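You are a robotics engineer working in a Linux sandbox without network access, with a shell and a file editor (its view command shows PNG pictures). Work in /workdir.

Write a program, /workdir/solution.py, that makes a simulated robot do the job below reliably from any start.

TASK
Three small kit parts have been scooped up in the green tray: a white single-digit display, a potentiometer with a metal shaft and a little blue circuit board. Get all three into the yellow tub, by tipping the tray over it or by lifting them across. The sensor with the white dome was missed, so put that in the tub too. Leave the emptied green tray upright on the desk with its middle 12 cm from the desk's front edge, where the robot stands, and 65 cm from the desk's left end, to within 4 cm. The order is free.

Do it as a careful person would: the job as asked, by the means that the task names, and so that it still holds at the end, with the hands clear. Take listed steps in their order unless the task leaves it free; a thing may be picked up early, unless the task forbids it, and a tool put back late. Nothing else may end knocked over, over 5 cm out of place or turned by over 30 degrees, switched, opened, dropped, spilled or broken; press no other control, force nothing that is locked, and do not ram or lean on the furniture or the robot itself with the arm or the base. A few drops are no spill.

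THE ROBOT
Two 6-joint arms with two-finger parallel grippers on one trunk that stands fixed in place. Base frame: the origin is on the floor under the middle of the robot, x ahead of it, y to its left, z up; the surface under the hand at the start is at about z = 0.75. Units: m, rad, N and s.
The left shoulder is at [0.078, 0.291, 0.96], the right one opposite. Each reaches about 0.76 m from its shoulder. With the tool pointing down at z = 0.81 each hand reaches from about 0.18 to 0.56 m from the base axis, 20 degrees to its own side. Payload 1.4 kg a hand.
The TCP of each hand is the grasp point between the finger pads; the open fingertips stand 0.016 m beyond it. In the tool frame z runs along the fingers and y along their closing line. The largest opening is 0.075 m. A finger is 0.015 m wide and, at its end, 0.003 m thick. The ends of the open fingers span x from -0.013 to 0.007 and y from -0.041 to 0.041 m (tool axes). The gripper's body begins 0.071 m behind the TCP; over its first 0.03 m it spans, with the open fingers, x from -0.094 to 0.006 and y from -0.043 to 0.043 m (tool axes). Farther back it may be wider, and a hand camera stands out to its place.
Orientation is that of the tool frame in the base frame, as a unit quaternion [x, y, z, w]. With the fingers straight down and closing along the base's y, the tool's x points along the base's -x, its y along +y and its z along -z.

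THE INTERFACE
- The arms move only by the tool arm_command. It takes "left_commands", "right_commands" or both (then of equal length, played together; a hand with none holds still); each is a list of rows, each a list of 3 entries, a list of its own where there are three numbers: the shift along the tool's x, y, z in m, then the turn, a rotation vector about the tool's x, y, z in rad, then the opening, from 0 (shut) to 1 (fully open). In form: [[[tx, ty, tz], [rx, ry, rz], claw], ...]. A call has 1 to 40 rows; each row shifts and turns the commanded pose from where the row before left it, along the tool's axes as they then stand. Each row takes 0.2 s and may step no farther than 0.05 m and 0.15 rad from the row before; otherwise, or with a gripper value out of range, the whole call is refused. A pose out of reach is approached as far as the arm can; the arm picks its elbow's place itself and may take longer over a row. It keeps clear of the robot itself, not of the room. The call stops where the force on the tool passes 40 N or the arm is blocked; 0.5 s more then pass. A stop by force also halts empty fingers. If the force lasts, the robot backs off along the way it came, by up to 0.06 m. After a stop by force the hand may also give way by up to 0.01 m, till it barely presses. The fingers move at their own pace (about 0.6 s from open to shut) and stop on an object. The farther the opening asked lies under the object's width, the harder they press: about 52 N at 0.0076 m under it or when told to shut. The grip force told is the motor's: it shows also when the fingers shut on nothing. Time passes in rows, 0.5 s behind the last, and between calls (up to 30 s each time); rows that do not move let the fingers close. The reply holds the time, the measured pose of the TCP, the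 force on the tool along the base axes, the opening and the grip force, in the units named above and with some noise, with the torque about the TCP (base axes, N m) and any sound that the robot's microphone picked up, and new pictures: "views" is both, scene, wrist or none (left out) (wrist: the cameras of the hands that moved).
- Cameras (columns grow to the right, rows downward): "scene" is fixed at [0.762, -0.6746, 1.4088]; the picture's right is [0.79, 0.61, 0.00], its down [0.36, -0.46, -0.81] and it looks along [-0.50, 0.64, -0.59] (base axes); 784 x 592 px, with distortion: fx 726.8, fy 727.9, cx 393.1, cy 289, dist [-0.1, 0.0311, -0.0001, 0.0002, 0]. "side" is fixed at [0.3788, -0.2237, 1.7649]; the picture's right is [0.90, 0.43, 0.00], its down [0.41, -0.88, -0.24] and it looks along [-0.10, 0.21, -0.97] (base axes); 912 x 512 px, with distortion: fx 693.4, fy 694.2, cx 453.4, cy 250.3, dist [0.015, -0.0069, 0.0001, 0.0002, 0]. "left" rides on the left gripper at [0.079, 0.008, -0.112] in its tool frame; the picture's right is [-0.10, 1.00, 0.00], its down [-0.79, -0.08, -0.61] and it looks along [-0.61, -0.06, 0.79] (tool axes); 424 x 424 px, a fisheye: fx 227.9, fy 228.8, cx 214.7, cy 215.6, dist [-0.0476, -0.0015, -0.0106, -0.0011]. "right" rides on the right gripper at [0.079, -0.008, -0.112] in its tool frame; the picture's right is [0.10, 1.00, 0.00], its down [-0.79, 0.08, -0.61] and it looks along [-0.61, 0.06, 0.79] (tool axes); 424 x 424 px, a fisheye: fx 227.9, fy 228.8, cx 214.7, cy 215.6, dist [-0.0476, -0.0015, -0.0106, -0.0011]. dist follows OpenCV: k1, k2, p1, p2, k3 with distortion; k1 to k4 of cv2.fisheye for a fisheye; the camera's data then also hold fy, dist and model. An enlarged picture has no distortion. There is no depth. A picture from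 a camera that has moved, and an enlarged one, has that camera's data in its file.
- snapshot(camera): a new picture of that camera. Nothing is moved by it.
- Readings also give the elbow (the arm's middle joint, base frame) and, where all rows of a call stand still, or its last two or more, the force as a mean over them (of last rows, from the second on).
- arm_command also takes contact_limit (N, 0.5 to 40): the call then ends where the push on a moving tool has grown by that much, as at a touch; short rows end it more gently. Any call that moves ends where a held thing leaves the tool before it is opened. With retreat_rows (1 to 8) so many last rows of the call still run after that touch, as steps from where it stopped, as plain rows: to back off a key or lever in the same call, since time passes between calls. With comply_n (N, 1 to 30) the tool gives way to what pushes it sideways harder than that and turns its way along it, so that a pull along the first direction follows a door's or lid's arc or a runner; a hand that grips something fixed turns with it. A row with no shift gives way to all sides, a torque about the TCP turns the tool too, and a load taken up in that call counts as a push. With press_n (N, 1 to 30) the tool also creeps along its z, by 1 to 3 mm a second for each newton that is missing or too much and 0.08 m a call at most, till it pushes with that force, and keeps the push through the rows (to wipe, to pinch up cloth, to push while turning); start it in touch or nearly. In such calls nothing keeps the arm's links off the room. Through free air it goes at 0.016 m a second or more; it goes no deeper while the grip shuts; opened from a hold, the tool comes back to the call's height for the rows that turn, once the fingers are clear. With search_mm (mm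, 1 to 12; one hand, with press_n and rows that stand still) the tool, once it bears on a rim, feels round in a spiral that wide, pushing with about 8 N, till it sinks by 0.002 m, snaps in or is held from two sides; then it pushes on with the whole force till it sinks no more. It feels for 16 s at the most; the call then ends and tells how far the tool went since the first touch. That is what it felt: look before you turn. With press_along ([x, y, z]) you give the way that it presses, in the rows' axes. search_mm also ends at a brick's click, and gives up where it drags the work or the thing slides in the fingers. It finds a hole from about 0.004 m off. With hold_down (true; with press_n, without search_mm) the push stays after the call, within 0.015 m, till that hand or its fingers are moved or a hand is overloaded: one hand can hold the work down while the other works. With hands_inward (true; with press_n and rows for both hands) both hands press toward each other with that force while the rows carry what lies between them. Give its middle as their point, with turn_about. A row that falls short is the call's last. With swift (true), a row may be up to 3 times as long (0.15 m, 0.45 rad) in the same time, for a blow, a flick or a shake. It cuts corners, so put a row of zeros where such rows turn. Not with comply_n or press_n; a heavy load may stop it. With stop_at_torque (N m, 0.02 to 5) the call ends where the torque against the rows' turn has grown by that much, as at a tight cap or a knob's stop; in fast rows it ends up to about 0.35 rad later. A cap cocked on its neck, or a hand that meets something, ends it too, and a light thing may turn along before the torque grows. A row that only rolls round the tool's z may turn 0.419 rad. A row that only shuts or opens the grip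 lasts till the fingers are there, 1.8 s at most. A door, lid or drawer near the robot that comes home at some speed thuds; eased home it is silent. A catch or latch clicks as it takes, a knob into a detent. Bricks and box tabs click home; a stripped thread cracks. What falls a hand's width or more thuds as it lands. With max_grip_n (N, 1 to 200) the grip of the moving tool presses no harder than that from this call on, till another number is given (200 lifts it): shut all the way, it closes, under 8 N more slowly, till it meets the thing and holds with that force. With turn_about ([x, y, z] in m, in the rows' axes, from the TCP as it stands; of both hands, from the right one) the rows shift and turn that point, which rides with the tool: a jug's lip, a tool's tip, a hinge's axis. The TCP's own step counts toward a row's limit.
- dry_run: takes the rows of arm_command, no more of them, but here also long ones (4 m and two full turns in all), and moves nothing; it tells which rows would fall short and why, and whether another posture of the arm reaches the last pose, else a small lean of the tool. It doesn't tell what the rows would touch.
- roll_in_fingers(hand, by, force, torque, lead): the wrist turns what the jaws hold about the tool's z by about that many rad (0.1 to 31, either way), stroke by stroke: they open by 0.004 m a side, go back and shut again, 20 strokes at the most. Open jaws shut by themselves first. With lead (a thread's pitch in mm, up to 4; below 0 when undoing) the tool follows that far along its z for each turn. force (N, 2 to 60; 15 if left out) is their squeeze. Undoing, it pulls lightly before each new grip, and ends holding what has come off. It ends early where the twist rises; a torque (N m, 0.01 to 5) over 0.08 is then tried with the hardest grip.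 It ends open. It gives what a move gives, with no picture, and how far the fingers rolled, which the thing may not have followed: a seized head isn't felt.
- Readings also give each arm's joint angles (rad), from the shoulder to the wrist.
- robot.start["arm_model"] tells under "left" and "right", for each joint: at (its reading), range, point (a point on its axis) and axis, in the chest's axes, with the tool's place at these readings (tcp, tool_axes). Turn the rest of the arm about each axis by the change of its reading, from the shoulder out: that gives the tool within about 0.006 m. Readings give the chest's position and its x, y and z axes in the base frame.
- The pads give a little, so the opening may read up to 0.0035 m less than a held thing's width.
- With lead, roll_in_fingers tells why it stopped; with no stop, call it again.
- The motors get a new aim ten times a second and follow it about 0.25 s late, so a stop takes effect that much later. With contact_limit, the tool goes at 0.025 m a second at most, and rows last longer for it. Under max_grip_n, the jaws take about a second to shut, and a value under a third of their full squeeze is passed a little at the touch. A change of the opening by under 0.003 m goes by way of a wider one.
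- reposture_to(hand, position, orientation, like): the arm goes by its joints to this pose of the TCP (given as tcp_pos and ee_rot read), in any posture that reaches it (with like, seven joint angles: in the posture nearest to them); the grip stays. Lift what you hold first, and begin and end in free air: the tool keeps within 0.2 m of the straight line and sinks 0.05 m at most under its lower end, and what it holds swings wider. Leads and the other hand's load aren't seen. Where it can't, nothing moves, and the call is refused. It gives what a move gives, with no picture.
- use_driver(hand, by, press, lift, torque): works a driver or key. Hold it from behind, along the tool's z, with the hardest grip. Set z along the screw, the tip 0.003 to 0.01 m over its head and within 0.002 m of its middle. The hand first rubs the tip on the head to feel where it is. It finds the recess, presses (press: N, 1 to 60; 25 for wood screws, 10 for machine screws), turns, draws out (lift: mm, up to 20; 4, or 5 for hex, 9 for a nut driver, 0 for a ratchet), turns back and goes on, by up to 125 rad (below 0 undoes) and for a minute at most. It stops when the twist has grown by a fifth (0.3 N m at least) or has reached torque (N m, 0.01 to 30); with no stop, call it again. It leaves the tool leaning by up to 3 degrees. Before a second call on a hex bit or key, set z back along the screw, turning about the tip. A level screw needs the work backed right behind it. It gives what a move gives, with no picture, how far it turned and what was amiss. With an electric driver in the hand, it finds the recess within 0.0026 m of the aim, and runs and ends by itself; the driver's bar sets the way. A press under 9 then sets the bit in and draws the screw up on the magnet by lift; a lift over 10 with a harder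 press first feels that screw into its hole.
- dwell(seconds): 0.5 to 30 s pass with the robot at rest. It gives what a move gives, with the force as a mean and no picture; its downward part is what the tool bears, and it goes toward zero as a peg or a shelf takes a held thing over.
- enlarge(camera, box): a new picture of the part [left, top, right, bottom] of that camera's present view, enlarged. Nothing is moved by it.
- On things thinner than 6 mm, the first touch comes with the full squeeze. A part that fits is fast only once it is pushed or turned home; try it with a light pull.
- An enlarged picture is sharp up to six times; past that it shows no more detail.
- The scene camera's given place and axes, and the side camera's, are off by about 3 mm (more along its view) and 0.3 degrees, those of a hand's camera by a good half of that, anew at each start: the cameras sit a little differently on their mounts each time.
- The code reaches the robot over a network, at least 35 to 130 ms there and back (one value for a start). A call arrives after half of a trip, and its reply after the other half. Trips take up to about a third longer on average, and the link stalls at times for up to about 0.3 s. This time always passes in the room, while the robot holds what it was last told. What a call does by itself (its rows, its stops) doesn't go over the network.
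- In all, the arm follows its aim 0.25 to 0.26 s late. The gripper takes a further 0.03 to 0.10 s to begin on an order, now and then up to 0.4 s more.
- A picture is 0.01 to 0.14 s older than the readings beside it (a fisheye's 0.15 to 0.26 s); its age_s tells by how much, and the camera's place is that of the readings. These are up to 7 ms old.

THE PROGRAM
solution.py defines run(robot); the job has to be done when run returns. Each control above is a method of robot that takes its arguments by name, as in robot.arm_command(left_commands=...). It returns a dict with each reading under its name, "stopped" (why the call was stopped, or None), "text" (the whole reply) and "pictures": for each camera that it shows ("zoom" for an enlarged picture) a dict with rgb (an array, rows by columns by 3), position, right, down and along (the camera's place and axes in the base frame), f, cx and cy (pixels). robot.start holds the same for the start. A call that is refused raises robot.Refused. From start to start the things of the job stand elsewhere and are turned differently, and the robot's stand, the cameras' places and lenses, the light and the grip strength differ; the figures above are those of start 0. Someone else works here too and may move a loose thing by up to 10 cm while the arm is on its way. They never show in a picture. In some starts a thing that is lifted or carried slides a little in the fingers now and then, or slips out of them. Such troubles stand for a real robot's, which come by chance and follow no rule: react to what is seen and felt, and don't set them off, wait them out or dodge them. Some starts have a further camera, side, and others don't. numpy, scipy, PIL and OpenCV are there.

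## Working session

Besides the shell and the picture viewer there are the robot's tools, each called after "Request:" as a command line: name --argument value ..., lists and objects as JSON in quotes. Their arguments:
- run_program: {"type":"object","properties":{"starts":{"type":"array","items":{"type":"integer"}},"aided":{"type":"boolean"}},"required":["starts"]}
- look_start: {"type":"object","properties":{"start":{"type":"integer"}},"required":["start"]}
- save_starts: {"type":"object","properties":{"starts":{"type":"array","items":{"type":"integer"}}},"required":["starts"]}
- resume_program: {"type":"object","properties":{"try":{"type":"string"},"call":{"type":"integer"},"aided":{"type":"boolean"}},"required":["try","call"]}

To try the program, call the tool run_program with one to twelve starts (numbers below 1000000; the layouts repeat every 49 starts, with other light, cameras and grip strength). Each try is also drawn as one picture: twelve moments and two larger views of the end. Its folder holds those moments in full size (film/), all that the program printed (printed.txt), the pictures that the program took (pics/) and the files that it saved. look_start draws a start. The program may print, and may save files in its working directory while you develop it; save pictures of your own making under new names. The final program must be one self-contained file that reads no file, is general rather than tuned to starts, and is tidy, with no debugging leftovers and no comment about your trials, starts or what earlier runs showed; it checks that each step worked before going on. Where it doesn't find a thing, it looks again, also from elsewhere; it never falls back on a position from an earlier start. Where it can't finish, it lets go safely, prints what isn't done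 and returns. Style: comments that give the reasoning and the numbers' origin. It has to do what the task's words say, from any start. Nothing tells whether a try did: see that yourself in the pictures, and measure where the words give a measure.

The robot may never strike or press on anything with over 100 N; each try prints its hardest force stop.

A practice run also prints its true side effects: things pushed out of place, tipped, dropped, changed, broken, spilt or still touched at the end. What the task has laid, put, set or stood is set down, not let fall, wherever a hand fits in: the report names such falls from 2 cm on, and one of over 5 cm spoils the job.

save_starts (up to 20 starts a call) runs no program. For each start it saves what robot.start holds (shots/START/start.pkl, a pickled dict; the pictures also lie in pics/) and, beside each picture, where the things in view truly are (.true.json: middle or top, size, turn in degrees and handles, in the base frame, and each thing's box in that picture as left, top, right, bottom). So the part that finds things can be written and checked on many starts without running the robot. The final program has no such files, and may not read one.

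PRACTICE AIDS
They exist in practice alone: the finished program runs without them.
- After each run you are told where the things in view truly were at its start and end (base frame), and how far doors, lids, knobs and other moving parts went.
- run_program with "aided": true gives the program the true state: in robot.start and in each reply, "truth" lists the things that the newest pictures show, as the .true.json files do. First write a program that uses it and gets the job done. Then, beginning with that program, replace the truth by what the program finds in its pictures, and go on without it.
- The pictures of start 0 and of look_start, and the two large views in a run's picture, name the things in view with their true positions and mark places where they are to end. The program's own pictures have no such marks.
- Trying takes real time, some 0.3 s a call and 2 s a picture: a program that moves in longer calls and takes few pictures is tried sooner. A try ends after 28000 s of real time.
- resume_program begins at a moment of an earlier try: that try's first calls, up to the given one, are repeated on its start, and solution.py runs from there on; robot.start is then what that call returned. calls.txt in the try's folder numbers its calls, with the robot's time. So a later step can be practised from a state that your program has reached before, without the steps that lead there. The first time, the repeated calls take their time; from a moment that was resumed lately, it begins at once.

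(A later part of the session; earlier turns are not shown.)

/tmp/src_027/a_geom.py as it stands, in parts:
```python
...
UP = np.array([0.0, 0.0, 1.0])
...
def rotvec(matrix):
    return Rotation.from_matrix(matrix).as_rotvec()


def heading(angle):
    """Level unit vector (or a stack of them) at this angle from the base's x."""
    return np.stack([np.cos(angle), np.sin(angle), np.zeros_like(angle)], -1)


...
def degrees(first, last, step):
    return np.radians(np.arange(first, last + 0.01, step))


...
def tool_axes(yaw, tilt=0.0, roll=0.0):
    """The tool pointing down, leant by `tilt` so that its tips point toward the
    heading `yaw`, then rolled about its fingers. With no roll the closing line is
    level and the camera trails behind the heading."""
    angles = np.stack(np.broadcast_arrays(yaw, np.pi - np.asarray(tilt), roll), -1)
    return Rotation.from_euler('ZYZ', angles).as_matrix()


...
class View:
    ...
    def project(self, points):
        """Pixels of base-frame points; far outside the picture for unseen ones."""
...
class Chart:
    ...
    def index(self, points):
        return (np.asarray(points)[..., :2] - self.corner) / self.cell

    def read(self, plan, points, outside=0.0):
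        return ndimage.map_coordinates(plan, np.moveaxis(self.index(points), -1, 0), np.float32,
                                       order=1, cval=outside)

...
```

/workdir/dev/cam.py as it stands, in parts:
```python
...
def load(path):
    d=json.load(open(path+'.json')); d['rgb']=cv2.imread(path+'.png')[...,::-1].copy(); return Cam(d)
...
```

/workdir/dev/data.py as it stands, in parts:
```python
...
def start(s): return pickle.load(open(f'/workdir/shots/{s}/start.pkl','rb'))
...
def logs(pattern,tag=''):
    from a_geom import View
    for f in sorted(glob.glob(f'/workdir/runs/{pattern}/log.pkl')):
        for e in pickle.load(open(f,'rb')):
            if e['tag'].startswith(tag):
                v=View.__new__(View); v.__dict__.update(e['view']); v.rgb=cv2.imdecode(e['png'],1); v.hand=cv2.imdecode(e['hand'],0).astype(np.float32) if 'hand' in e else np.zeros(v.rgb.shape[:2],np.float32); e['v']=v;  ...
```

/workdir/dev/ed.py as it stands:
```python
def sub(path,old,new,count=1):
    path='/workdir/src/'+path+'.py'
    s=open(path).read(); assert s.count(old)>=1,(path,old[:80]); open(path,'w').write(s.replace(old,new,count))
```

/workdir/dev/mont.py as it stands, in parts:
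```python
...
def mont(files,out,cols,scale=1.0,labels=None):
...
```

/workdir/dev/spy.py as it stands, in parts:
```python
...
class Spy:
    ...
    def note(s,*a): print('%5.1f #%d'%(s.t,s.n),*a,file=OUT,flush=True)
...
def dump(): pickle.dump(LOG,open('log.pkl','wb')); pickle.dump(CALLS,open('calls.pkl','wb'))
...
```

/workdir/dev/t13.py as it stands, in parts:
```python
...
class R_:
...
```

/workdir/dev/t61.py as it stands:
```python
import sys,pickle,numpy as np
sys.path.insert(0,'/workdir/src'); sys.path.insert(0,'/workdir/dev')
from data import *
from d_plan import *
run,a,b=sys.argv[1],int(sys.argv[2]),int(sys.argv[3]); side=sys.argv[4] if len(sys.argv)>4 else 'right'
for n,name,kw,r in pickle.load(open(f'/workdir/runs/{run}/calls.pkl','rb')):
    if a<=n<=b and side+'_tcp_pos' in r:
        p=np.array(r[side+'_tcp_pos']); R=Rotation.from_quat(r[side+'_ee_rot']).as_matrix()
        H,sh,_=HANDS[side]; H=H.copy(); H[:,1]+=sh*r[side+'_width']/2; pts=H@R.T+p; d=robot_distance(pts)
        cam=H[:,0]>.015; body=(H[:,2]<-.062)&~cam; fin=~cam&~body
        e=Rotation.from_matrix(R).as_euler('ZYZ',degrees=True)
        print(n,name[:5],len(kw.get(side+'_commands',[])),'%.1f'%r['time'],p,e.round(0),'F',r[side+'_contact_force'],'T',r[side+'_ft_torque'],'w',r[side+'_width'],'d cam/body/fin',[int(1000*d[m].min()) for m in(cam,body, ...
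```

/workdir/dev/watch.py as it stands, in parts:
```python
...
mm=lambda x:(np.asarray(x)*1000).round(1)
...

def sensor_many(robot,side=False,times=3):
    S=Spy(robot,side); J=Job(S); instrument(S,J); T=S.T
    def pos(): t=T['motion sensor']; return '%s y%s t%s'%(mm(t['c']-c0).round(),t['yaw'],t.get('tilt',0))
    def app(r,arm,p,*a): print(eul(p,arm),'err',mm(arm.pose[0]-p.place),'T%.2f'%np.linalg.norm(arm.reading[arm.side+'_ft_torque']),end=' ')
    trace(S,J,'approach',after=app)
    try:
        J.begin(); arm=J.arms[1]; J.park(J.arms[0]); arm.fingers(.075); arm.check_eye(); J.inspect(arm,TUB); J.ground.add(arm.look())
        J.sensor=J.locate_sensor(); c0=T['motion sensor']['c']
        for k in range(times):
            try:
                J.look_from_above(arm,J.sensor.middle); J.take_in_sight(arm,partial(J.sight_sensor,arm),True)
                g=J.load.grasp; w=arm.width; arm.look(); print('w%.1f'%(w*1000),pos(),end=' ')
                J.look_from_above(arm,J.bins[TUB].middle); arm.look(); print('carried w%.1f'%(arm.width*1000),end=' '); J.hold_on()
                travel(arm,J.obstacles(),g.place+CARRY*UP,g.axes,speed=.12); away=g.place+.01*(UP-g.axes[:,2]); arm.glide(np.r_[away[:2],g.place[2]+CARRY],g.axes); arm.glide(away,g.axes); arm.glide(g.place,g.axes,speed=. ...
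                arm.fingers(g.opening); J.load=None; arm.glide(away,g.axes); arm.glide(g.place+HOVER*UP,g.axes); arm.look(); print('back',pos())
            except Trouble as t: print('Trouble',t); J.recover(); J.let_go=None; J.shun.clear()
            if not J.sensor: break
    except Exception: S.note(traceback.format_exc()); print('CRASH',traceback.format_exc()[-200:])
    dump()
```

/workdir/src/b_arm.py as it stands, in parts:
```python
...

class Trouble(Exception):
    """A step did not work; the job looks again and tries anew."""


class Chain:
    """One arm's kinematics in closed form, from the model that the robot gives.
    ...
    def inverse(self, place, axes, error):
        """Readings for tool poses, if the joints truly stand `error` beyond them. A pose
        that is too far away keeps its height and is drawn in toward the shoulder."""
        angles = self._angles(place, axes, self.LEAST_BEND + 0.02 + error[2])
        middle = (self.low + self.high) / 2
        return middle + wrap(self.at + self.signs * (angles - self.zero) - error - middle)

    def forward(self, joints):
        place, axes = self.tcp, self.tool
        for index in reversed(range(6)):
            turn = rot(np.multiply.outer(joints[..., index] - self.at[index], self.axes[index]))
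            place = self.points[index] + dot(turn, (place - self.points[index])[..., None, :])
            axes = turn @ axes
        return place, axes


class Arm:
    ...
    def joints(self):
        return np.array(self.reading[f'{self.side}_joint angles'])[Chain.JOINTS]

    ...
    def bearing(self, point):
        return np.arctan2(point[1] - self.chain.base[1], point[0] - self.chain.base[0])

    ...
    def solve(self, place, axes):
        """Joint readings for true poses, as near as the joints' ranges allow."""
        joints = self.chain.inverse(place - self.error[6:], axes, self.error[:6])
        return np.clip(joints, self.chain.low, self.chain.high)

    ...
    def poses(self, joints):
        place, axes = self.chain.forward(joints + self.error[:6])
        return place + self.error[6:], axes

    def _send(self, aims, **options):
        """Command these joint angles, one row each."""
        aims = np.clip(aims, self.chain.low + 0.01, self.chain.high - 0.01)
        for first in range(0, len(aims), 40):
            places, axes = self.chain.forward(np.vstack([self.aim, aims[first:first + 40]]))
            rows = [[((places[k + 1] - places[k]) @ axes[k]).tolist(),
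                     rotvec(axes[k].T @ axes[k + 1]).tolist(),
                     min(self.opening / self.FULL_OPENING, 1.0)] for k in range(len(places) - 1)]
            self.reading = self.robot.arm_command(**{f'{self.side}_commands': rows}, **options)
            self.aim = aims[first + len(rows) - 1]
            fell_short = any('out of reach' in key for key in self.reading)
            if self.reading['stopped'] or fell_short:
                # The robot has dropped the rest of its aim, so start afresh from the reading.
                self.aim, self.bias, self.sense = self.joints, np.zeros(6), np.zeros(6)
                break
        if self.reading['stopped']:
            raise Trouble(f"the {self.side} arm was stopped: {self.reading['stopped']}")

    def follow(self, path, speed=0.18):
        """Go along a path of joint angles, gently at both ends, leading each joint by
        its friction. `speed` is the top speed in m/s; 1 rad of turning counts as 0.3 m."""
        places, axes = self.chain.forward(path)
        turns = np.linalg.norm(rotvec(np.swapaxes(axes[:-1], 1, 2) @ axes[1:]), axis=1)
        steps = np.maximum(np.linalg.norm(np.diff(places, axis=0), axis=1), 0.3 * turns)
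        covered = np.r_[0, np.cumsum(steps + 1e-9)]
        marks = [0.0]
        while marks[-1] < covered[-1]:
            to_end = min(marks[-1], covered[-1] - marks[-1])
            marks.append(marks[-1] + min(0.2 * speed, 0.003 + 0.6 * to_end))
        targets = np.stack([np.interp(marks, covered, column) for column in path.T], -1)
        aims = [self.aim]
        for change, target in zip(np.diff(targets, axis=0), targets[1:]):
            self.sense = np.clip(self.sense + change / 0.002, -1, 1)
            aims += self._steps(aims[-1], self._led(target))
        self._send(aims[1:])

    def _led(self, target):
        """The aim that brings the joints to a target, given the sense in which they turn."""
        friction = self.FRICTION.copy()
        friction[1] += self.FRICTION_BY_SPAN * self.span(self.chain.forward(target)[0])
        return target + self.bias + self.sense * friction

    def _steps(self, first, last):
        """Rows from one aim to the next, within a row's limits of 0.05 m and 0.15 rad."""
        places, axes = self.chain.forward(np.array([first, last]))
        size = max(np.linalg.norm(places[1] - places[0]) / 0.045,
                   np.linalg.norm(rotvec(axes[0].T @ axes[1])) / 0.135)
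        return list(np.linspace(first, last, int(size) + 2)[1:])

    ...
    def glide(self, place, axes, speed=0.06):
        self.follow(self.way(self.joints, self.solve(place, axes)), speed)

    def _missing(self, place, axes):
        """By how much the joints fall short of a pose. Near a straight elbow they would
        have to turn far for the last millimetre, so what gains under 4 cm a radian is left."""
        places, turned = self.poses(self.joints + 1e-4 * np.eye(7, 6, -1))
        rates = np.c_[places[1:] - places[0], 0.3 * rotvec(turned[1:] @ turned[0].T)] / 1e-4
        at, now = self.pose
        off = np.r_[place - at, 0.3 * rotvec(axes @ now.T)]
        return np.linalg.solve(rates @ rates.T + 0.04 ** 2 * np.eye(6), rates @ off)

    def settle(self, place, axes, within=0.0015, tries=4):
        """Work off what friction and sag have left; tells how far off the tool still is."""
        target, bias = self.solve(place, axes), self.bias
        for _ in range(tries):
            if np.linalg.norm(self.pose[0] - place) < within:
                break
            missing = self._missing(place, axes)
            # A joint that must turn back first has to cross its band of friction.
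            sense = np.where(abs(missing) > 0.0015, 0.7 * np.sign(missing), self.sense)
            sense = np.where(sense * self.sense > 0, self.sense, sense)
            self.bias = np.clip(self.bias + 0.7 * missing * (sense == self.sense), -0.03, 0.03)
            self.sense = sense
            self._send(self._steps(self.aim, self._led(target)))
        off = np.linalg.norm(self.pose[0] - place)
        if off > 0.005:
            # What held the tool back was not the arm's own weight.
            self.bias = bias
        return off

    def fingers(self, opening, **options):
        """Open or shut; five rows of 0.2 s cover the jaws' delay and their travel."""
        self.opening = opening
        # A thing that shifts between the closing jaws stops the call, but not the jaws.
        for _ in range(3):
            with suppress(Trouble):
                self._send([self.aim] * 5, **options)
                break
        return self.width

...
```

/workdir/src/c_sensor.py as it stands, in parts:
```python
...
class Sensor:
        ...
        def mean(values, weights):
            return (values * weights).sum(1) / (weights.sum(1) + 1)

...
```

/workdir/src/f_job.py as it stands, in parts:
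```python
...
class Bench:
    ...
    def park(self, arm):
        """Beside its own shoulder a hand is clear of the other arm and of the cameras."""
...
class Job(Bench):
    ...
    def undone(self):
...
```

```bash
cd /workdir/dev; python t61.py 028_start987 54 62; python t61.py 028_start1003 24 29;  python - <<'E'
from data import *
ims=[];lab=[]
for p,ns in(('028_start1006',(11,21)),('028_start1025',(28,41)),('028_start987',(21,24,52,55)),('028_start988',(24,))):
  for e in logs(p):
    if e['n'] in ns and e['tag'].startswith(('zoom','wide')): ims.append(np.ascontiguousarray(e['v'].rgb[::-1,::-1,::-1])); lab.append(e['run']+' '+str(e['n']))
for p in('028_start1025','028_start1006'):
  for e in logs(p,'parked scene'):
    c=e['v'].project(e['T']['motion sensor']['c']).astype(int); ims.append(cv2.resize(np.ascontiguousarray(e['v'].rgb[c[1]-53:c[1]+53,c[0]-53:c[0]+53,::-1]),(424,424),interpolation=cv2.INTER_CUBIC)); lab.append(p); break
mont(ims,'/tmp/a.png',4,.7,lab)
E
```

```text
54 dwell 0 94.2 [ 0.7151 -0.1053  0.8178] [ 43. 127. -15.] F [-13.3, -2.9, 1.0] T [0.01, -0.08, -0.08] w 0.0386 d cam/body/fin [444, 452, 474] elb 0.564 None
56 arm_c 5 97.7 [ 0.7123 -0.1197  0.7939] [ 43. 126. -15.] F [8.1, 1.3, -0.3] T [-0.02, 0.03, -0.01] w 0.0386 d cam/body/fin [441, 448, 471] elb 0.73 None
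57 arm_c 1 98.5 [ 0.7116 -0.121   0.7934] [ 43. 126. -15.] F [2.1, 1.0, -1.1] T [-0.02, 0.0, -0.06] w 0.0386 d cam/body/fin [440, 448, 470] elb 0.737 None
58 arm_c 1 99.4 [ 0.7121 -0.1216  0.7954] [ 43. 126. -15.] F [-4.7, -0.3, -0.7] T [-0.02, -0.07, -0.01] w 0.0386 d cam/body/fin [440, 448, 471] elb 0.742 None
59 arm_c 1 100.2 [ 0.7121 -0.1217  0.7959] [ 43. 126. -15.] F [-2.0, -0.5, -2.4] T [-0.02, -0.08, -0.01] w 0.0386 d cam/body/fin [440, 448, 471] elb 0.744 None
60 arm_c 5 102.4 [ 0.7386 -0.1098  0.8125] [ 42. 122. -17.] F [3.5, 0.0, -1.4] T [-0.01, 0.01, 0.03] w 0.0386 d cam/body/fin [466, 471, 496] elb 0.468 stopped in row 5 (right hand): the force
61 arm_c 5 104.3 [ 0.7357 -0.1106  0.8114] [ 42. 122. -16.] F [-17.2, -4.1, -0.3] T [0.03, -0.11, 0.02] w 0.0466 d cam/body/fin [463, 469, 490] elb 0.483 None
62 arm_c 6 106.6 [ 0.7266 -0.1126  0.8388] [ 43. 124. -15.] F [13.5, 1.9, -0.8] T [-0.04, 0.19, 0.0] w 0.0466 d cam/body/fin [454, 462, 482] elb 0.475 stopped in row 6 (right hand): the force
25 arm_c 5 47.6 [ 0.6987 -0.0204  0.7917] [ 40. 122. -23.] F [14.0, 6.0, -3.2] T [0.02, 0.09, 0.03] w 0.038 d cam/body/fin [429, 431, 456] elb 0.787 None
26 arm_c 4 49.2 [ 0.7126 -0.0114  0.7791] [ 40. 122. -23.] F [-12.0, -6.2, 3.1] T [-0.01, -0.1, 0.06] w 0.038 d cam/body/fin [443, 444, 469] elb 0.469 None
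27 arm_c 1 50.0 [ 0.7113 -0.0111  0.7829] [ 41. 122. -22.] F [3.8, 1.2, -1.6] T [-0.03, 0.06, -0.03] w 0.038 d cam/body/fin [442, 443, 468] elb 0.452 None
28 arm_c 1 50.7 [ 0.7128 -0.0103  0.7794] [ 41. 122. -22.] F [9.6, 3.6, 0.6] T [-0.04, 0.19, 0.0] w 0.038 d cam/body/fin [444, 444, 470] elb 0.476 None
29 arm_c 1 51.5 [ 0.7154 -0.0094  0.7937] [ 40. 121. -23.] F [-10.3, -5.5, 2.2] T [0.05, -0.03, 0.0] w 0.038 d cam/body/fin [446, 447, 472] elb 0.45 None
```

View /tmp/a.png

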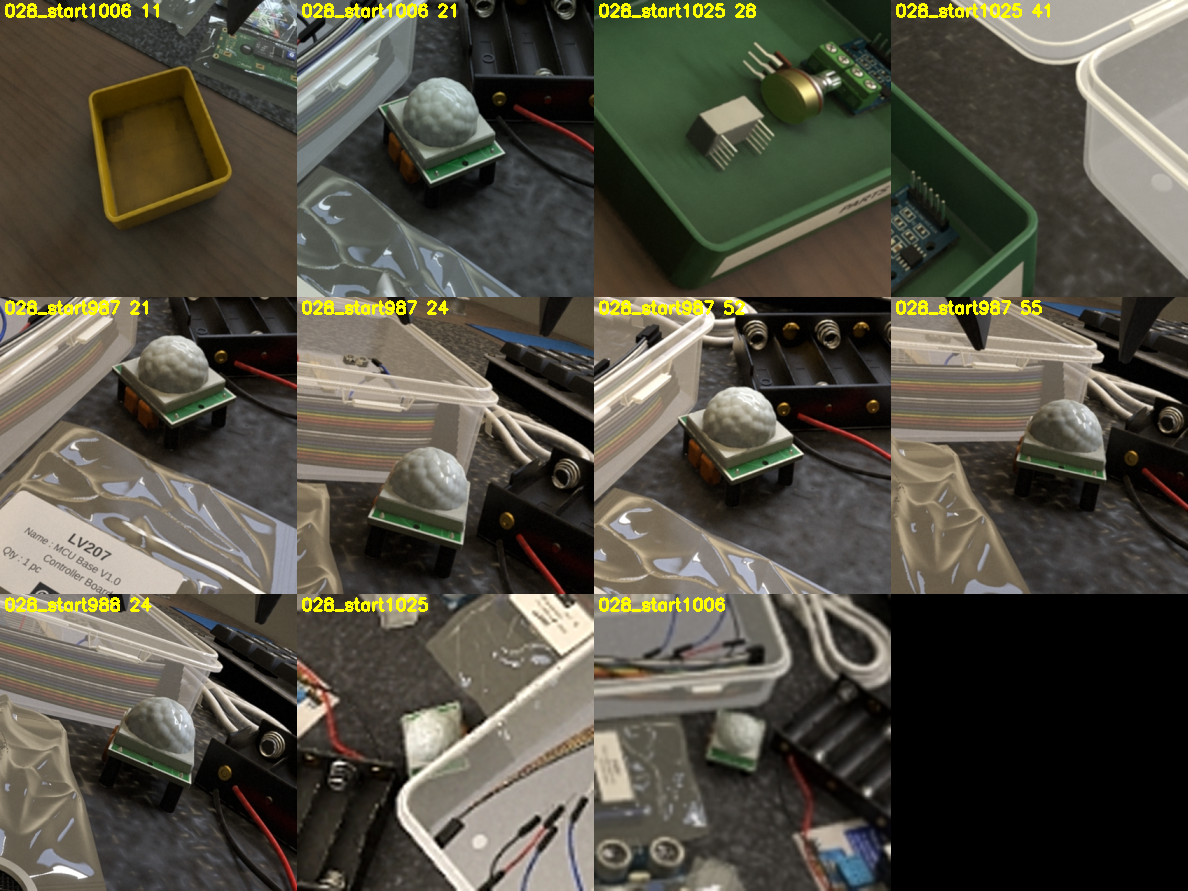

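```bash
cd /workdir/dev; cat > t67.py <<'E'
# commanded against measured pose
from t13 import *
Chain.LEAST_BEND=-.02
run,a0,b0=sys.argv[1],int(sys.argv[2]),int(sys.argv[3]); side=sys.argv[4] if len(sys.argv)>4 else 'right'
C=pickle.load(open(f'/workdir/runs/{run}/calls.pkl','rb')); s=int(run.split('start')[1])
st=start(s if s<60 else s%49); a=Arm(R_(st),side); ch=a.chain
import re
txt=open(f'/workdir/runs/{run}/calls.txt').read()
first=[r for n,name,kw,r in C if side+'_tcp_pos' in r][0]
P=R=None
for n,name,kw,r in C:
    if side+'_tcp_pos' not in r: continue
    a.reading=r
    if P is None:
        if side+'_commands' in kw: P,R=Arm(R_(st),side).read_pose
        else: P,R=a.read_pose; continue
    if side+'_commands' not in kw: continue
    for t,w,o in kw[side+'_commands']: P=P+R@np.array(t); R=R@rot(w)
    p,ax=a.read_pose
    if a0<=n<=b0: print(n,len(kw[side+'_commands']),'cmd',(P*1000).round(1),'got-cmd',((p-P)*1000).round(1),'q',a.joints[:4],'lag',((ch.inverse(P,R,np.zeros(6))-ch.inverse(p,ax,np.zeros(6)))*1000).round(),r[side+'_contact_force'],[k for k in r if 'reach' in k])
    if r['stopped']: P,R=p,ax
E
python t67.py 028_start1003 22 29; python t67.py 028_start1003 42 45;  python t67.py 028_start1003 73 80; python t67.py 028_start987 53 62; python t67.py 027_start23 30 37
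```

```text
22 11 cmd [707.5  -9.2 813.2] got-cmd [-0.2  1.   2.4] q [0.389 1.415 0.471 0.283] lag [ -2.  -1.  12. -10.  -2.  -3.] [4.0, 1.8, -0.5] []
25 5 cmd [703.1 -22.6 802.9] got-cmd [ -4.4   2.2 -11.2] q [0.382 1.312 0.787 0.058] lag [ -5. -17.   4.  -8.  -0.  -1.] [14.0, 6.0, -3.2] []
26 4 cmd [709.1  -9.9 770.8] got-cmd [ 3.5 -1.5  8.3] q [0.387 1.492 0.469 0.19 ] lag [  4.  20. -20.  17.   1.   7.] [-12.0, -6.2, 3.1] []
27 1 cmd [713.1  -6.9 791.6] got-cmd [-1.8 -4.2 -8.7] q [0.387 1.491 0.452 0.218] lag [ 4. -7. -6. -7. -2.  4.] [3.8, 1.2, -1.6] []
28 1 cmd [710.6  -8.3 775.9] got-cmd [ 2.2 -2.   3.5] q [0.387 1.491 0.476 0.178] lag [  4.  17. -31.  26.   2.  -6.] [9.6, 3.6, 0.6] []
29 1 cmd [714.3  -7.8 792.3] got-cmd [ 1.1 -1.6  1.4] q [0.389 1.48  0.45  0.206] lag [ 3.  3. -3.  3.  2. -5.] [-10.3, -5.5, 2.2] []
42 5 cmd [703.3 -22.5 802.3] got-cmd [ -4.4   2.1 -11.6] q [0.387 1.316 0.782 0.061] lag [ -5. -20.  11. -14.   1.  -6.] [8.7, 4.1, -2.9] []
43 4 cmd [709.6 -10.4 770.3] got-cmd [ 7.4  0.8 18.5] q [0.393 1.494 0.445 0.188] lag [ 3. 16. 14.  9. -0.  2.] [-11.4, -5.4, 5.5] []
44 1 cmd [706.  -10.9 763.9] got-cmd [ 6.9  0.3 14.9] q [0.394 1.508 0.435 0.211] lag [ 2.  3. 32. -5. -5.  3.] [5.4, 2.4, 0.3] []
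45 1 cmd [711.9  -8.9 784.7] got-cmd [ 0.7 -1.9 -3.6] q [0.393 1.492 0.463 0.199] lag [  1. -16.  22. -11.  -7.   2.] [8.5, 3.3, -3.1] []
73 5 cmd [707.2 -27.  799.4] got-cmd [-3.4  2.4 -9.7] q [0.372 1.326 0.778 0.044] lag [ -4. -20.  15. -14.   4.  -4.] [7.0, 3.3, -2.6] []
74 1 cmd [708.3 -26.8 801.1] got-cmd [ -3.8   2.  -10.9] q [0.374 1.325 0.78  0.038] lag [ -4. -20.  13. -14.   0.  -5.] [9.1, 2.4, -2.0] []
75 1 cmd [708.4 -25.5 802.5] got-cmd [ -3.1   0.7 -11. ] q [0.372 1.319 0.794 0.021] lag [ -4. -19.   8.  -9.  -6.  -5.] [12.9, 4.7, -3.8] []
76 4 cmd [715.1 -13.8 770.3] got-cmd [ 8.  -0.  20.3] q [0.379 1.497 0.452 0.159] lag [ 4. 22.  4. 15.  1.  4.] [-10.7, -5.5, 3.9] []
77 1 cmd [710.2 -13.  763. ] got-cmd [ 8.9 -0.6 16.3] q [0.38  1.513 0.447 0.171] lag [ 4.  6. 23. 12. -6.  3.] [7.8, 2.2, 0.5] []
78 1 cmd [713.8 -11.2 781.5] got-cmd [ 3.7 -2.8 -1.9] q [0.38  1.492 0.489 0.15 ] lag [  4.  -2. -17.  36.  -8.   1.] [-8.0, -2.8, 0.9] []
79 1 cmd [714.9 -10.9 784.9] got-cmd [ 1.2 -3.7 -4.2] q [0.38  1.489 0.482 0.173] lag [  4.   0. -18.  20.  -8.  -4.] [10.7, 4.0, -3.9] []
80 5 cmd [714.9 -10.9 784.9] got-cmd [ 1.3 -2.   1.9] q [0.382 1.475 0.49  0.173] lag [  3.  11. -19.  14.  -3.  -4.] [-5.7, -3.3, 0.6] []
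53 11 cmd [ 713.2 -106.7  808.7] got-cmd [1.9 1.5 7.9] q [0.223 1.333 0.567 0.384] lag [ -4.  16. -10.  10.  -9.  -1.] [-14.2, -2.7, 1.5] []
56 5 cmd [ 713.1 -121.5  799.8] got-cmd [-0.8  1.8 -5.9] q [0.201 1.3   0.73  0.255] lag [ -4. -14.  10.  -2.  -5.  -4.] [8.1, 1.3, -0.3] []
57 1 cmd [ 714.1 -122.4  803.2] got-cmd [-2.5  1.4 -9.8] q [0.197 1.299 0.737 0.251] lag [ -4. -15.   0.   1.  -3.   3.] [2.1, 1.0, -1.1] []
58 1 cmd [ 717.2 -122.1  810.1] got-cmd [ -5.1   0.5 -14.7] q [0.195 1.293 0.742 0.246] lag [ -3. -13. -17.   6.  -3.   5.] [-4.7, -0.3, -0.7] []
59 1 cmd [ 716.9 -122.1  811.4] got-cmd [ -4.8   0.4 -15.5] q [0.195 1.292 0.744 0.246] lag [ -3. -13. -22.  13.  -2.   6.] [-2.0, -0.5, -2.4] []
60 5 cmd [ 721.3 -109.3  776.3] got-cmd [17.3 -0.5 36.2] q [0.204 1.424 0.468 0.295] lag [11. 40. -6. 66. 22.  0.] [3.5, 0.0, -1.4] []
61 5 cmd [ 738.6 -109.8  812.5] got-cmd [-2.9 -0.8 -1.1] q [0.204 1.414 0.483 0.305] lag [  0.  12. -19.  -7.  -1.  -2.] [-17.2, -4.1, -0.3] []
62 6 cmd [ 737.1 -109.6  868.6] got-cmd [-10.5  -3.  -29.8] q [0.202 1.351 0.475 0.417] lag [  0. -19. -31. -22.  -4.  -5.] [13.5, 1.9, -0.8] []
30 11 cmd [706.3 -14.6 814.7] got-cmd [0.9 3.3 9.8] q [0.374 1.388 0.499 0.272] lag [ -5.  26. -28.  23.  -5. -10.] [-14.1, -5.6, 1.5] []
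33 6 cmd [698.3 -26.2 797.2] got-cmd [ -3.    0.8 -11.7] q [0.361 1.325 0.77  0.091] lag [ -2. -28.  26. -23.   2.  -6.] [6.3, 2.8, -2.4] []
34 1 cmd [700.2 -27.5 802. ] got-cmd [ -2.5   0.1 -12.2] q [0.36  1.312 0.784 0.073] lag [ -1. -27.  21. -16.   2.  -6.] [-1.3, -0.8, -0.5] []
35 1 cmd [698.9 -27.1 801.7] got-cmd [ -2.4  -0.1 -11.9] q [0.36  1.309 0.785 0.08 ] lag [ -2. -25.  18. -13.  -4.  -8.] [-5.7, -2.6, -0.3] []
36 1 cmd [701.6 -26.  806.1] got-cmd [ -3.8  -0.2 -13.7] q [0.36  1.309 0.785 0.072] lag [ -2. -22.   6.  -8.   0.  -3.] [1.0, 0.5, -1.5] []
37 5 cmd [708.5 -13.6 779.1] got-cmd [ 4.1 -2.4  8.8] q [0.367 1.466 0.494 0.188] lag [  7.  17. -14.  17.   6.   1.] [-10.1, -4.8, 1.3] []
```

```bash
cd /workdir/dev; python - <<'E'
from ed import sub
s=open('/workdir/src/b_arm.py').read()
a=s.index('    def _missing('); b=s.index('    def fingers(')
s=s[:a]+'''    def _missing(self, place, axes):
        """The turns of the joints that would bring the tool to a pose."""
        places, turned = self.poses(self.joints + 1e-4 * np.eye(7, 6, -1))
        rates = np.c_[places[1:] - places[0], LEVER * rotvec(turned[1:] @ turned[0].T)] / 1e-4
        at, now = self.pose
        off = np.r_[place - at, LEVER * rotvec(axes @ now.T)]
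        # Near a straight elbow the joints would have to turn far for the last millimetre,
        # so what gains under 4 cm a radian is left undone.
        reluctance = np.full(6, 0.04)
        for _ in range(2):
            missing = np.linalg.solve(rates @ rates.T + np.diag(reluctance ** 2), rates @ off)
            # Turning back, the shoulder would jump across its wide band of friction, so
            # the other joints make up for it.
            if missing[1] * self.sense[1] < 0:
                reluctance[1] = 10.0
        return missing

    def settle(self, place, axes, within=0.0015, tries=3):
        """Work off what friction and sag have left; tells how far off the tool still is."""
        target = self.solve(place, axes)
        for _ in range(tries):
            if np.linalg.norm(self.pose[0] - place) < within:
                break
            missing = self._missing(place, axes)
            turning = (abs(missing) > 0.0015) & (missing * self.sense <= 0)
            self.sense = np.where(turning, 0.7 * np.sign(missing), self.sense)
            self.bias = self.bias + 0.8 * missing / max(1, abs(missing).max() / 0.02)
            self._send(self._steps(self.aim, self._led(target)))
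        return np.linalg.norm(self.pose[0] - place)

'''+s[b:]
s=s.replace("class Trouble(","LEVER = 0.08\n\n\nclass Trouble(")
open('/workdir/src/b_arm.py','w').write(s)
sub('b_arm','''        steps = np.maximum(np.linalg.norm(np.diff(places, axis=0), axis=1), 0.3 * turns)
''','''        # Almost straight, the elbow turns fast for little way, which reads as a large force.
        elbow = 0.04 * abs(np.diff(np.log(self.chain.bend(path))))
        steps = np.max([np.linalg.norm(np.diff(places, axis=0), axis=1), 0.3 * turns, elbow], 0)
''')
sub('b_arm','''    def forward(self, joints):''','''    def bend(self, joints):
        return np.maximum(joints[..., 2] - self.at[2] + self.zero[2], 0.1)

    def forward(self, joints):''')
sub('b_arm','''        aims = np.clip(aims, self.chain.low + 0.01, self.chain.high - 0.01)
''','''        aims = np.clip(aims, self.chain.low - 0.05 * (np.arange(6) == 2), self.chain.high)
''')
E
cat >> watch.py <<'E'

def settle_test(robot):
    import b_arm
    S=Spy(robot,False); J=Job(S); J.park(J.arms[0]); arm=J.arms[1]; rng=np.random.default_rng(1); D=np.radians
    def pose(bend):
        if bend is None: return np.array([.36,-.1,.87])+rng.normal(0,.02,3)*[1,1,.2],tool_axes(D(30+rng.normal(0,20)),D(15))
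        ax=tool_axes(D(39),D(57),D(-25)); p=np.array([.66,-.035,.83])+rng.normal(0,.003,3); u=heading(arm.bearing(p))
        while arm.chain.bend(arm.solve(p,ax))>bend: p=p+.0002*u
        return p,ax
    for bend in(.23,.32,None):
      for b_arm.LEVER in(.08,.2):
        R=[]
        for k in range(6):
            p,ax=pose(bend); row=[]
            try:
                arm.glide(p+[-.06,-.02,.1],ax,.18); arm.glide(p+HOVER*UP,ax,.18); arm.bias[:]=0
                arm.glide(p+.018*UP,ax); row+=[arm.pose[0]-p-.018*UP]
                arm.settle(p+.018*UP,ax,tries=2); row+=[arm.pose[0]-p-.018*UP]
                arm.glide(p,ax,.03); row+=[arm.pose[0]-p]
                for i in range(3): arm.settle(p,ax,tries=1); row+=[arm.pose[0]-p]
                R.append(row); S.note(bend,b_arm.LEVER,mm(row).ravel(),np.degrees(rotvec(arm.pose[1]@ax.T)).round(1))
            except Trouble as t: print(t)
        R=np.array(R); print(bend,b_arm.LEVER,'rms',mm(np.sqrt((R**2).sum(2).mean(0))),'max',mm(np.linalg.norm(R,axis=2).max(0)),'z',mm(R[:,:,2].mean(0)))
    dump()
E
sed -i 's/sensor_many/settle_test/' ../solution.py
```

```text
(no output)
```

Request:
run_program --starts '[1003,987]'

```text
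start 1003: the program ran to its end; ended at 368 s after 261 calls; force stops 0; side effects: none; picture: runs/029_start1003/film.png
truly, at the start (base frame, m): motion sensor middle [0.719, -0.007, 0.764], turned -34.0 degrees; spent cell tub top [0.344, 0.012, 0.752], turned -16.0 degrees; motor driver board middle [0.537, 0.2, 0.76], turned -90.0 degrees; single-digit display middle [0.475, 0.197, 0.759], turned -90.0 degrees; potentiometer middle [0.506, 0.205, 0.762], turned -90.0 degrees; parts tray middle [0.493, 0.21, 0.763], turned 0.0 degrees; desk middle [0.75, -0.1, 0.375], turned -90.0 degrees; spent cell tub middle [0.344, 0.012, 0.775], turned -16.0 degrees; fan rig switch middle [0.599, -0.57, 0.779], slid to 0.0 (shut 0.0, open 0.008); remote right key middle [0.615, -0.27, 0.759], slid to -0.0 (shut 0.0, open 0.0); remote three key middle [0.611, -0.252, 0.759], slid to -0.0 (shut 0.0, open 0.0); remote six key middle [0.609, -0.242, 0.759], slid to -0.0 (shut 0.0, open 0.0); remote nine key middle [0.606, -0.232, 0.759], slid to -0.0 (shut 0.0, open 0.0); remote hash key middle [0.604, -0.223, 0.759], slid to -0.0 (shut 0.0, open 0.0); remote down key middle [0.624, -0.259, 0.759], slid to -0.0 (shut 0.0, open 0.0); remote two key middle [0.621, -0.25, 0.759], slid to -0.0 (shut 0.0, open 0.0)
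truly, at the end (base frame, m): motion sensor middle [0.719, -0.007, 0.764], turned -34.0 degrees; spent cell tub top [0.344, 0.012, 0.752], turned -16.0 degrees; motor driver board middle [0.537, 0.2, 0.76], turned -90.0 degrees; single-digit display middle [0.475, 0.197, 0.759], turned -90.0 degrees; potentiometer middle [0.506, 0.205, 0.762], turned -90.0 degrees; parts tray middle [0.493, 0.21, 0.763], turned 0.0 degrees; desk middle [0.75, -0.1, 0.375], turned -90.0 degrees; spent cell tub middle [0.344, 0.012, 0.775], turned -16.0 degrees; sealed character display pack middle [0.579, -0.115, 0.761], turned 0.0 degrees; remote hash key middle [0.604, -0.223, 0.759], slid to -0.0 (shut 0.0, open 0.0); sealed diode pack middle [0.653, -0.099, 0.758], turned 0.0 degrees; sealed controller board pack middle [0.636, -0.01, 0.76], turned 0.0 degrees; remote nine key middle [0.606, -0.232, 0.759], slid to -0.0 (shut 0.0, open 0.0); remote zero key middle [0.615, -0.221, 0.759], slid to -0.0 (shut 0.0, open 0.0); ultrasonic sensor middle [0.646, -0.059, 0.759], turned -103.0 degrees; remote six key middle [0.609, -0.242, 0.759], slid to -0.0 (shut 0.0, open 0.0)
truly, parts that move: fan rig switch slides from 0 (shut) to 8 (open) mm: 0 at the start, 0 to 0 on the way, 0 at the end; remote right key slides from 0 (shut) to 0 (open) mm: -0 at the start, -0 to -0 on the way, -0 at the end; remote three key slides from 0 (shut) to 0 (open) mm: -0 at the start, -0 to -0 on the way, -0 at the end; remote six key slides from 0 (shut) to 0 (open) mm: -0 at the start, -0 to -0 on the way, -0 at the end; remote nine key slides from 0 (shut) to 0 (open) mm: -0 at the start, -0 to -0 on the way, -0 at the end; remote hash key slides from 0 (shut) to 0 (open) mm: -0 at the start,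 -0 to -0 on the way, -0 at the end; remote down key slides from 0 (shut) to 0 (open) mm: -0 at the start, -0 to -0 on the way, -0 at the end; remote two key slides from 0 (shut) to 0 (open) mm: -0 at the start, -0 to -0 on the way, -0 at the end
0.23 0.08 rms [2.9 9.4 6.6 7.8 5.2 3.5] max [ 4.6 15.7 12.9 11.   8.4  6.8] z [-1.7 -4.  -3.7 -3.4 -1.8 -0.3]
0.23 0.2 rms [ 4.4  5.8  9.8  6.3  5.9 10.7] max [ 8.6 10.7 16.2 13.6 11.6 23.2] z [-2.1 -3.1 -6.3 -3.6 -0.3 -3.3]
0.32 0.08 rms [12.   7.4 10.1  4.3  4.1  3.6] max [17.7 16.  17.7  9.7  9.   6.9] z [-10.3  -5.4   7.5  -1.2  -1.    2.3]
0.32 0.2 rms [12.8  7.1  8.   4.5  5.5  5.9] max [26.9  9.7 12.5  7.4  8.7 10.4] z [-8.7 -3.   0.6  1.   1.  -2.7]
None 0.08 rms [3.3 0.9 1.5 1.1 1.1 1.1] max [3.7 1.2 1.9 1.3 1.3 1.3] z [3.  0.3 0.9 0.2 0.2 0.2]
None 0.2 rms [3.6 1.3 1.5 1.5 1.2 1.2] max [4.1 1.7 1.9 2.8 1.5 1.5] z [ 3.4 -0.2  1.1  0.1  0.4  0.4]

start 987: the program ran to its end; ended at 406 s after 274 calls; force stops 3, the hardest at 40 N; side effects: none; picture: runs/029_start987/film.png
truly, at the start (base frame, m): motion sensor middle [0.719, -0.107, 0.764], turned -34.0 degrees; spent cell tub top [0.389, -0.068, 0.752], turned 174.0 degrees; motor driver board middle [0.537, 0.1, 0.76], turned -90.0 degrees; single-digit display middle [0.475, 0.097, 0.759], turned -90.0 degrees; potentiometer middle [0.506, 0.105, 0.762], turned -90.0 degrees; parts tray middle [0.492, 0.11, 0.763], turned 0.0 degrees; desk middle [0.75, -0.2, 0.375], turned -90.0 degrees; potentiometer shaft middle [0.518, 0.1, 0.762], turned to 0.0 degrees (shut 0.0, open 300.0); spent cell tub middle [0.389, -0.068, 0.775], turned 174.0 degrees; remote three key middle [0.611, -0.352, 0.759], slid to -0.0 (shut 0.0, open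 0.0); remote six key middle [0.609, -0.342, 0.759], slid to -0.0 (shut 0.0, open 0.0); remote right key middle [0.615, -0.37, 0.759], slid to -0.0 (shut 0.0, open 0.0); remote nine key middle [0.606, -0.332, 0.759], slid to -0.0 (shut 0.0, open 0.0); remote hash key middle [0.604, -0.323, 0.759], slid to -0.0 (shut 0.0, open 0.0); remote down key middle [0.623, -0.359, 0.759], slid to -0.0 (shut 0.0, open 0.0); remote two key middle [0.621, -0.35, 0.759], slid to -0.0 (shut 0.0, open 0.0)
truly, at the end (base frame, m): motion sensor middle [0.719, -0.107, 0.764], turned -34.0 degrees; spent cell tub top [0.389, -0.068, 0.752], turned 174.0 degrees; motor driver board middle [0.537, 0.1, 0.76], turned -90.0 degrees; single-digit display middle [0.475, 0.097, 0.759], turned -90.0 degrees; potentiometer middle [0.506, 0.105, 0.762], turned -90.0 degrees; parts tray middle [0.492, 0.11, 0.763], turned 0.0 degrees; desk middle [0.75, -0.2, 0.375], turned -90.0 degrees; spent cell tub middle [0.389, -0.068, 0.775], turned 174.0 degrees; sealed character display pack middle [0.579, -0.215, 0.761], turned 0.0 degrees; potentiometer shaft middle [0.518, 0.1, 0.762], turned to 0.0 degrees (shut 0.0, open 300.0); sealed controller board pack middle [0.636, -0.11, 0.76], turned 0.0 degrees; jumper wire middle [0.634, -0.029, 0.755], turned 0.0 degrees; jumper wire middle [0.638, -0.026, 0.755], turned 0.0 degrees; ultrasonic sensor middle [0.646, -0.159, 0.759], turned -105.0 degrees; sealed diode pack middle [0.653, -0.199, 0.758], turned 0.0 degrees; rainbow ribbon cable middle [0.667, -0.017, 0.766], turned 0.0 degrees
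truly, parts that move: potentiometer shaft turns from 0 (shut) to 300 (open) degrees: 0 at the start, 0 to 0 on the way, 0 at the end; remote three key slides from 0 (shut) to 0 (open) mm: -0 at the start, -0 to -0 on the way, -0 at the end; remote six key slides from 0 (shut) to 0 (open) mm: -0 at the start, -0 to -0 on the way, -0 at the end; remote right key slides from 0 (shut) to 0 (open) mm: -0 at the start, -0 to -0 on the way, -0 at the end; remote nine key slides from 0 (shut) to 0 (open) mm: -0 at the start, -0 to -0 on the way, -0 at the end; remote hash key slides from 0 (shut) to 0 (open) mm: -0 at the start, -0 to -0 on the way, -0 at the end; remote down key slides from 0 (shut) to 0 (open) mm: -0 at the start, -0 to -0 on the way, -0 at the end; remote two key slides from 0 (shut) to 0 (open) mm: -0 at the start, -0 to -0 on the way, -0 at the end
the right arm was stopped: stopped in row 1 (right hand): the force on the tool passed its limit at 40 N (the readings are from after the stop); the commanded pose is now the measured one
0.23 0.08 rms [15.2  8.1 10.8  7.3  4.6 11.5] max [21.1 10.8 21.2 14.2  7.4 23.6] z [13.6 -5.3 -3.9 -4.  -0.7 -1.9]
the right arm was stopped: stopped in row 2 (right hand): the force on the tool passed its limit at 40 N (the readings are from after the stop); the commanded pose is now the measured one
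the right arm was stopped: stopped in row 1 (right hand): the force on the tool passed its limit at 40 N (the readings are from after the stop); the commanded pose is now the measured one
0.23 0.2 rms [24.   4.9  6.9 18.5 10.2  8.6] max [26.8  9.1 11.1 25.7 19.3 16.6] z [23.3 -2.   4.8 -9.2 -6.7  3.5]
0.32 0.08 rms [21.1  2.6  7.4  5.   7.   7.7] max [24.7  3.5 13.7  8.9 13.  16.3] z [19.8  1.7 -4.2  0.7 -3.2  3.2]
0.32 0.2 rms [19.5  2.7  7.8  7.3  3.4  3.7] max [23.7  4.2 14.2 15.5  5.5  6.6] z [18.4 -0.2 -4.2 -2.8  0.4 -1.2]
None 0.08 rms [6.3 1.3 2.1 2.  1.1 1.1] max [8.1 2.  2.9 2.8 1.3 1.3] z [ 5.8  0.7  1.1 -0.6 -0.1 -0.1]
None 0.2 rms [6.2 1.2 2.7 1.4 1.  1. ] max [7.4 1.5 3.3 2.4 1.2 1.2] z [ 5.9  0.5  1.8 -0.3 -0.2 -0.2]
```

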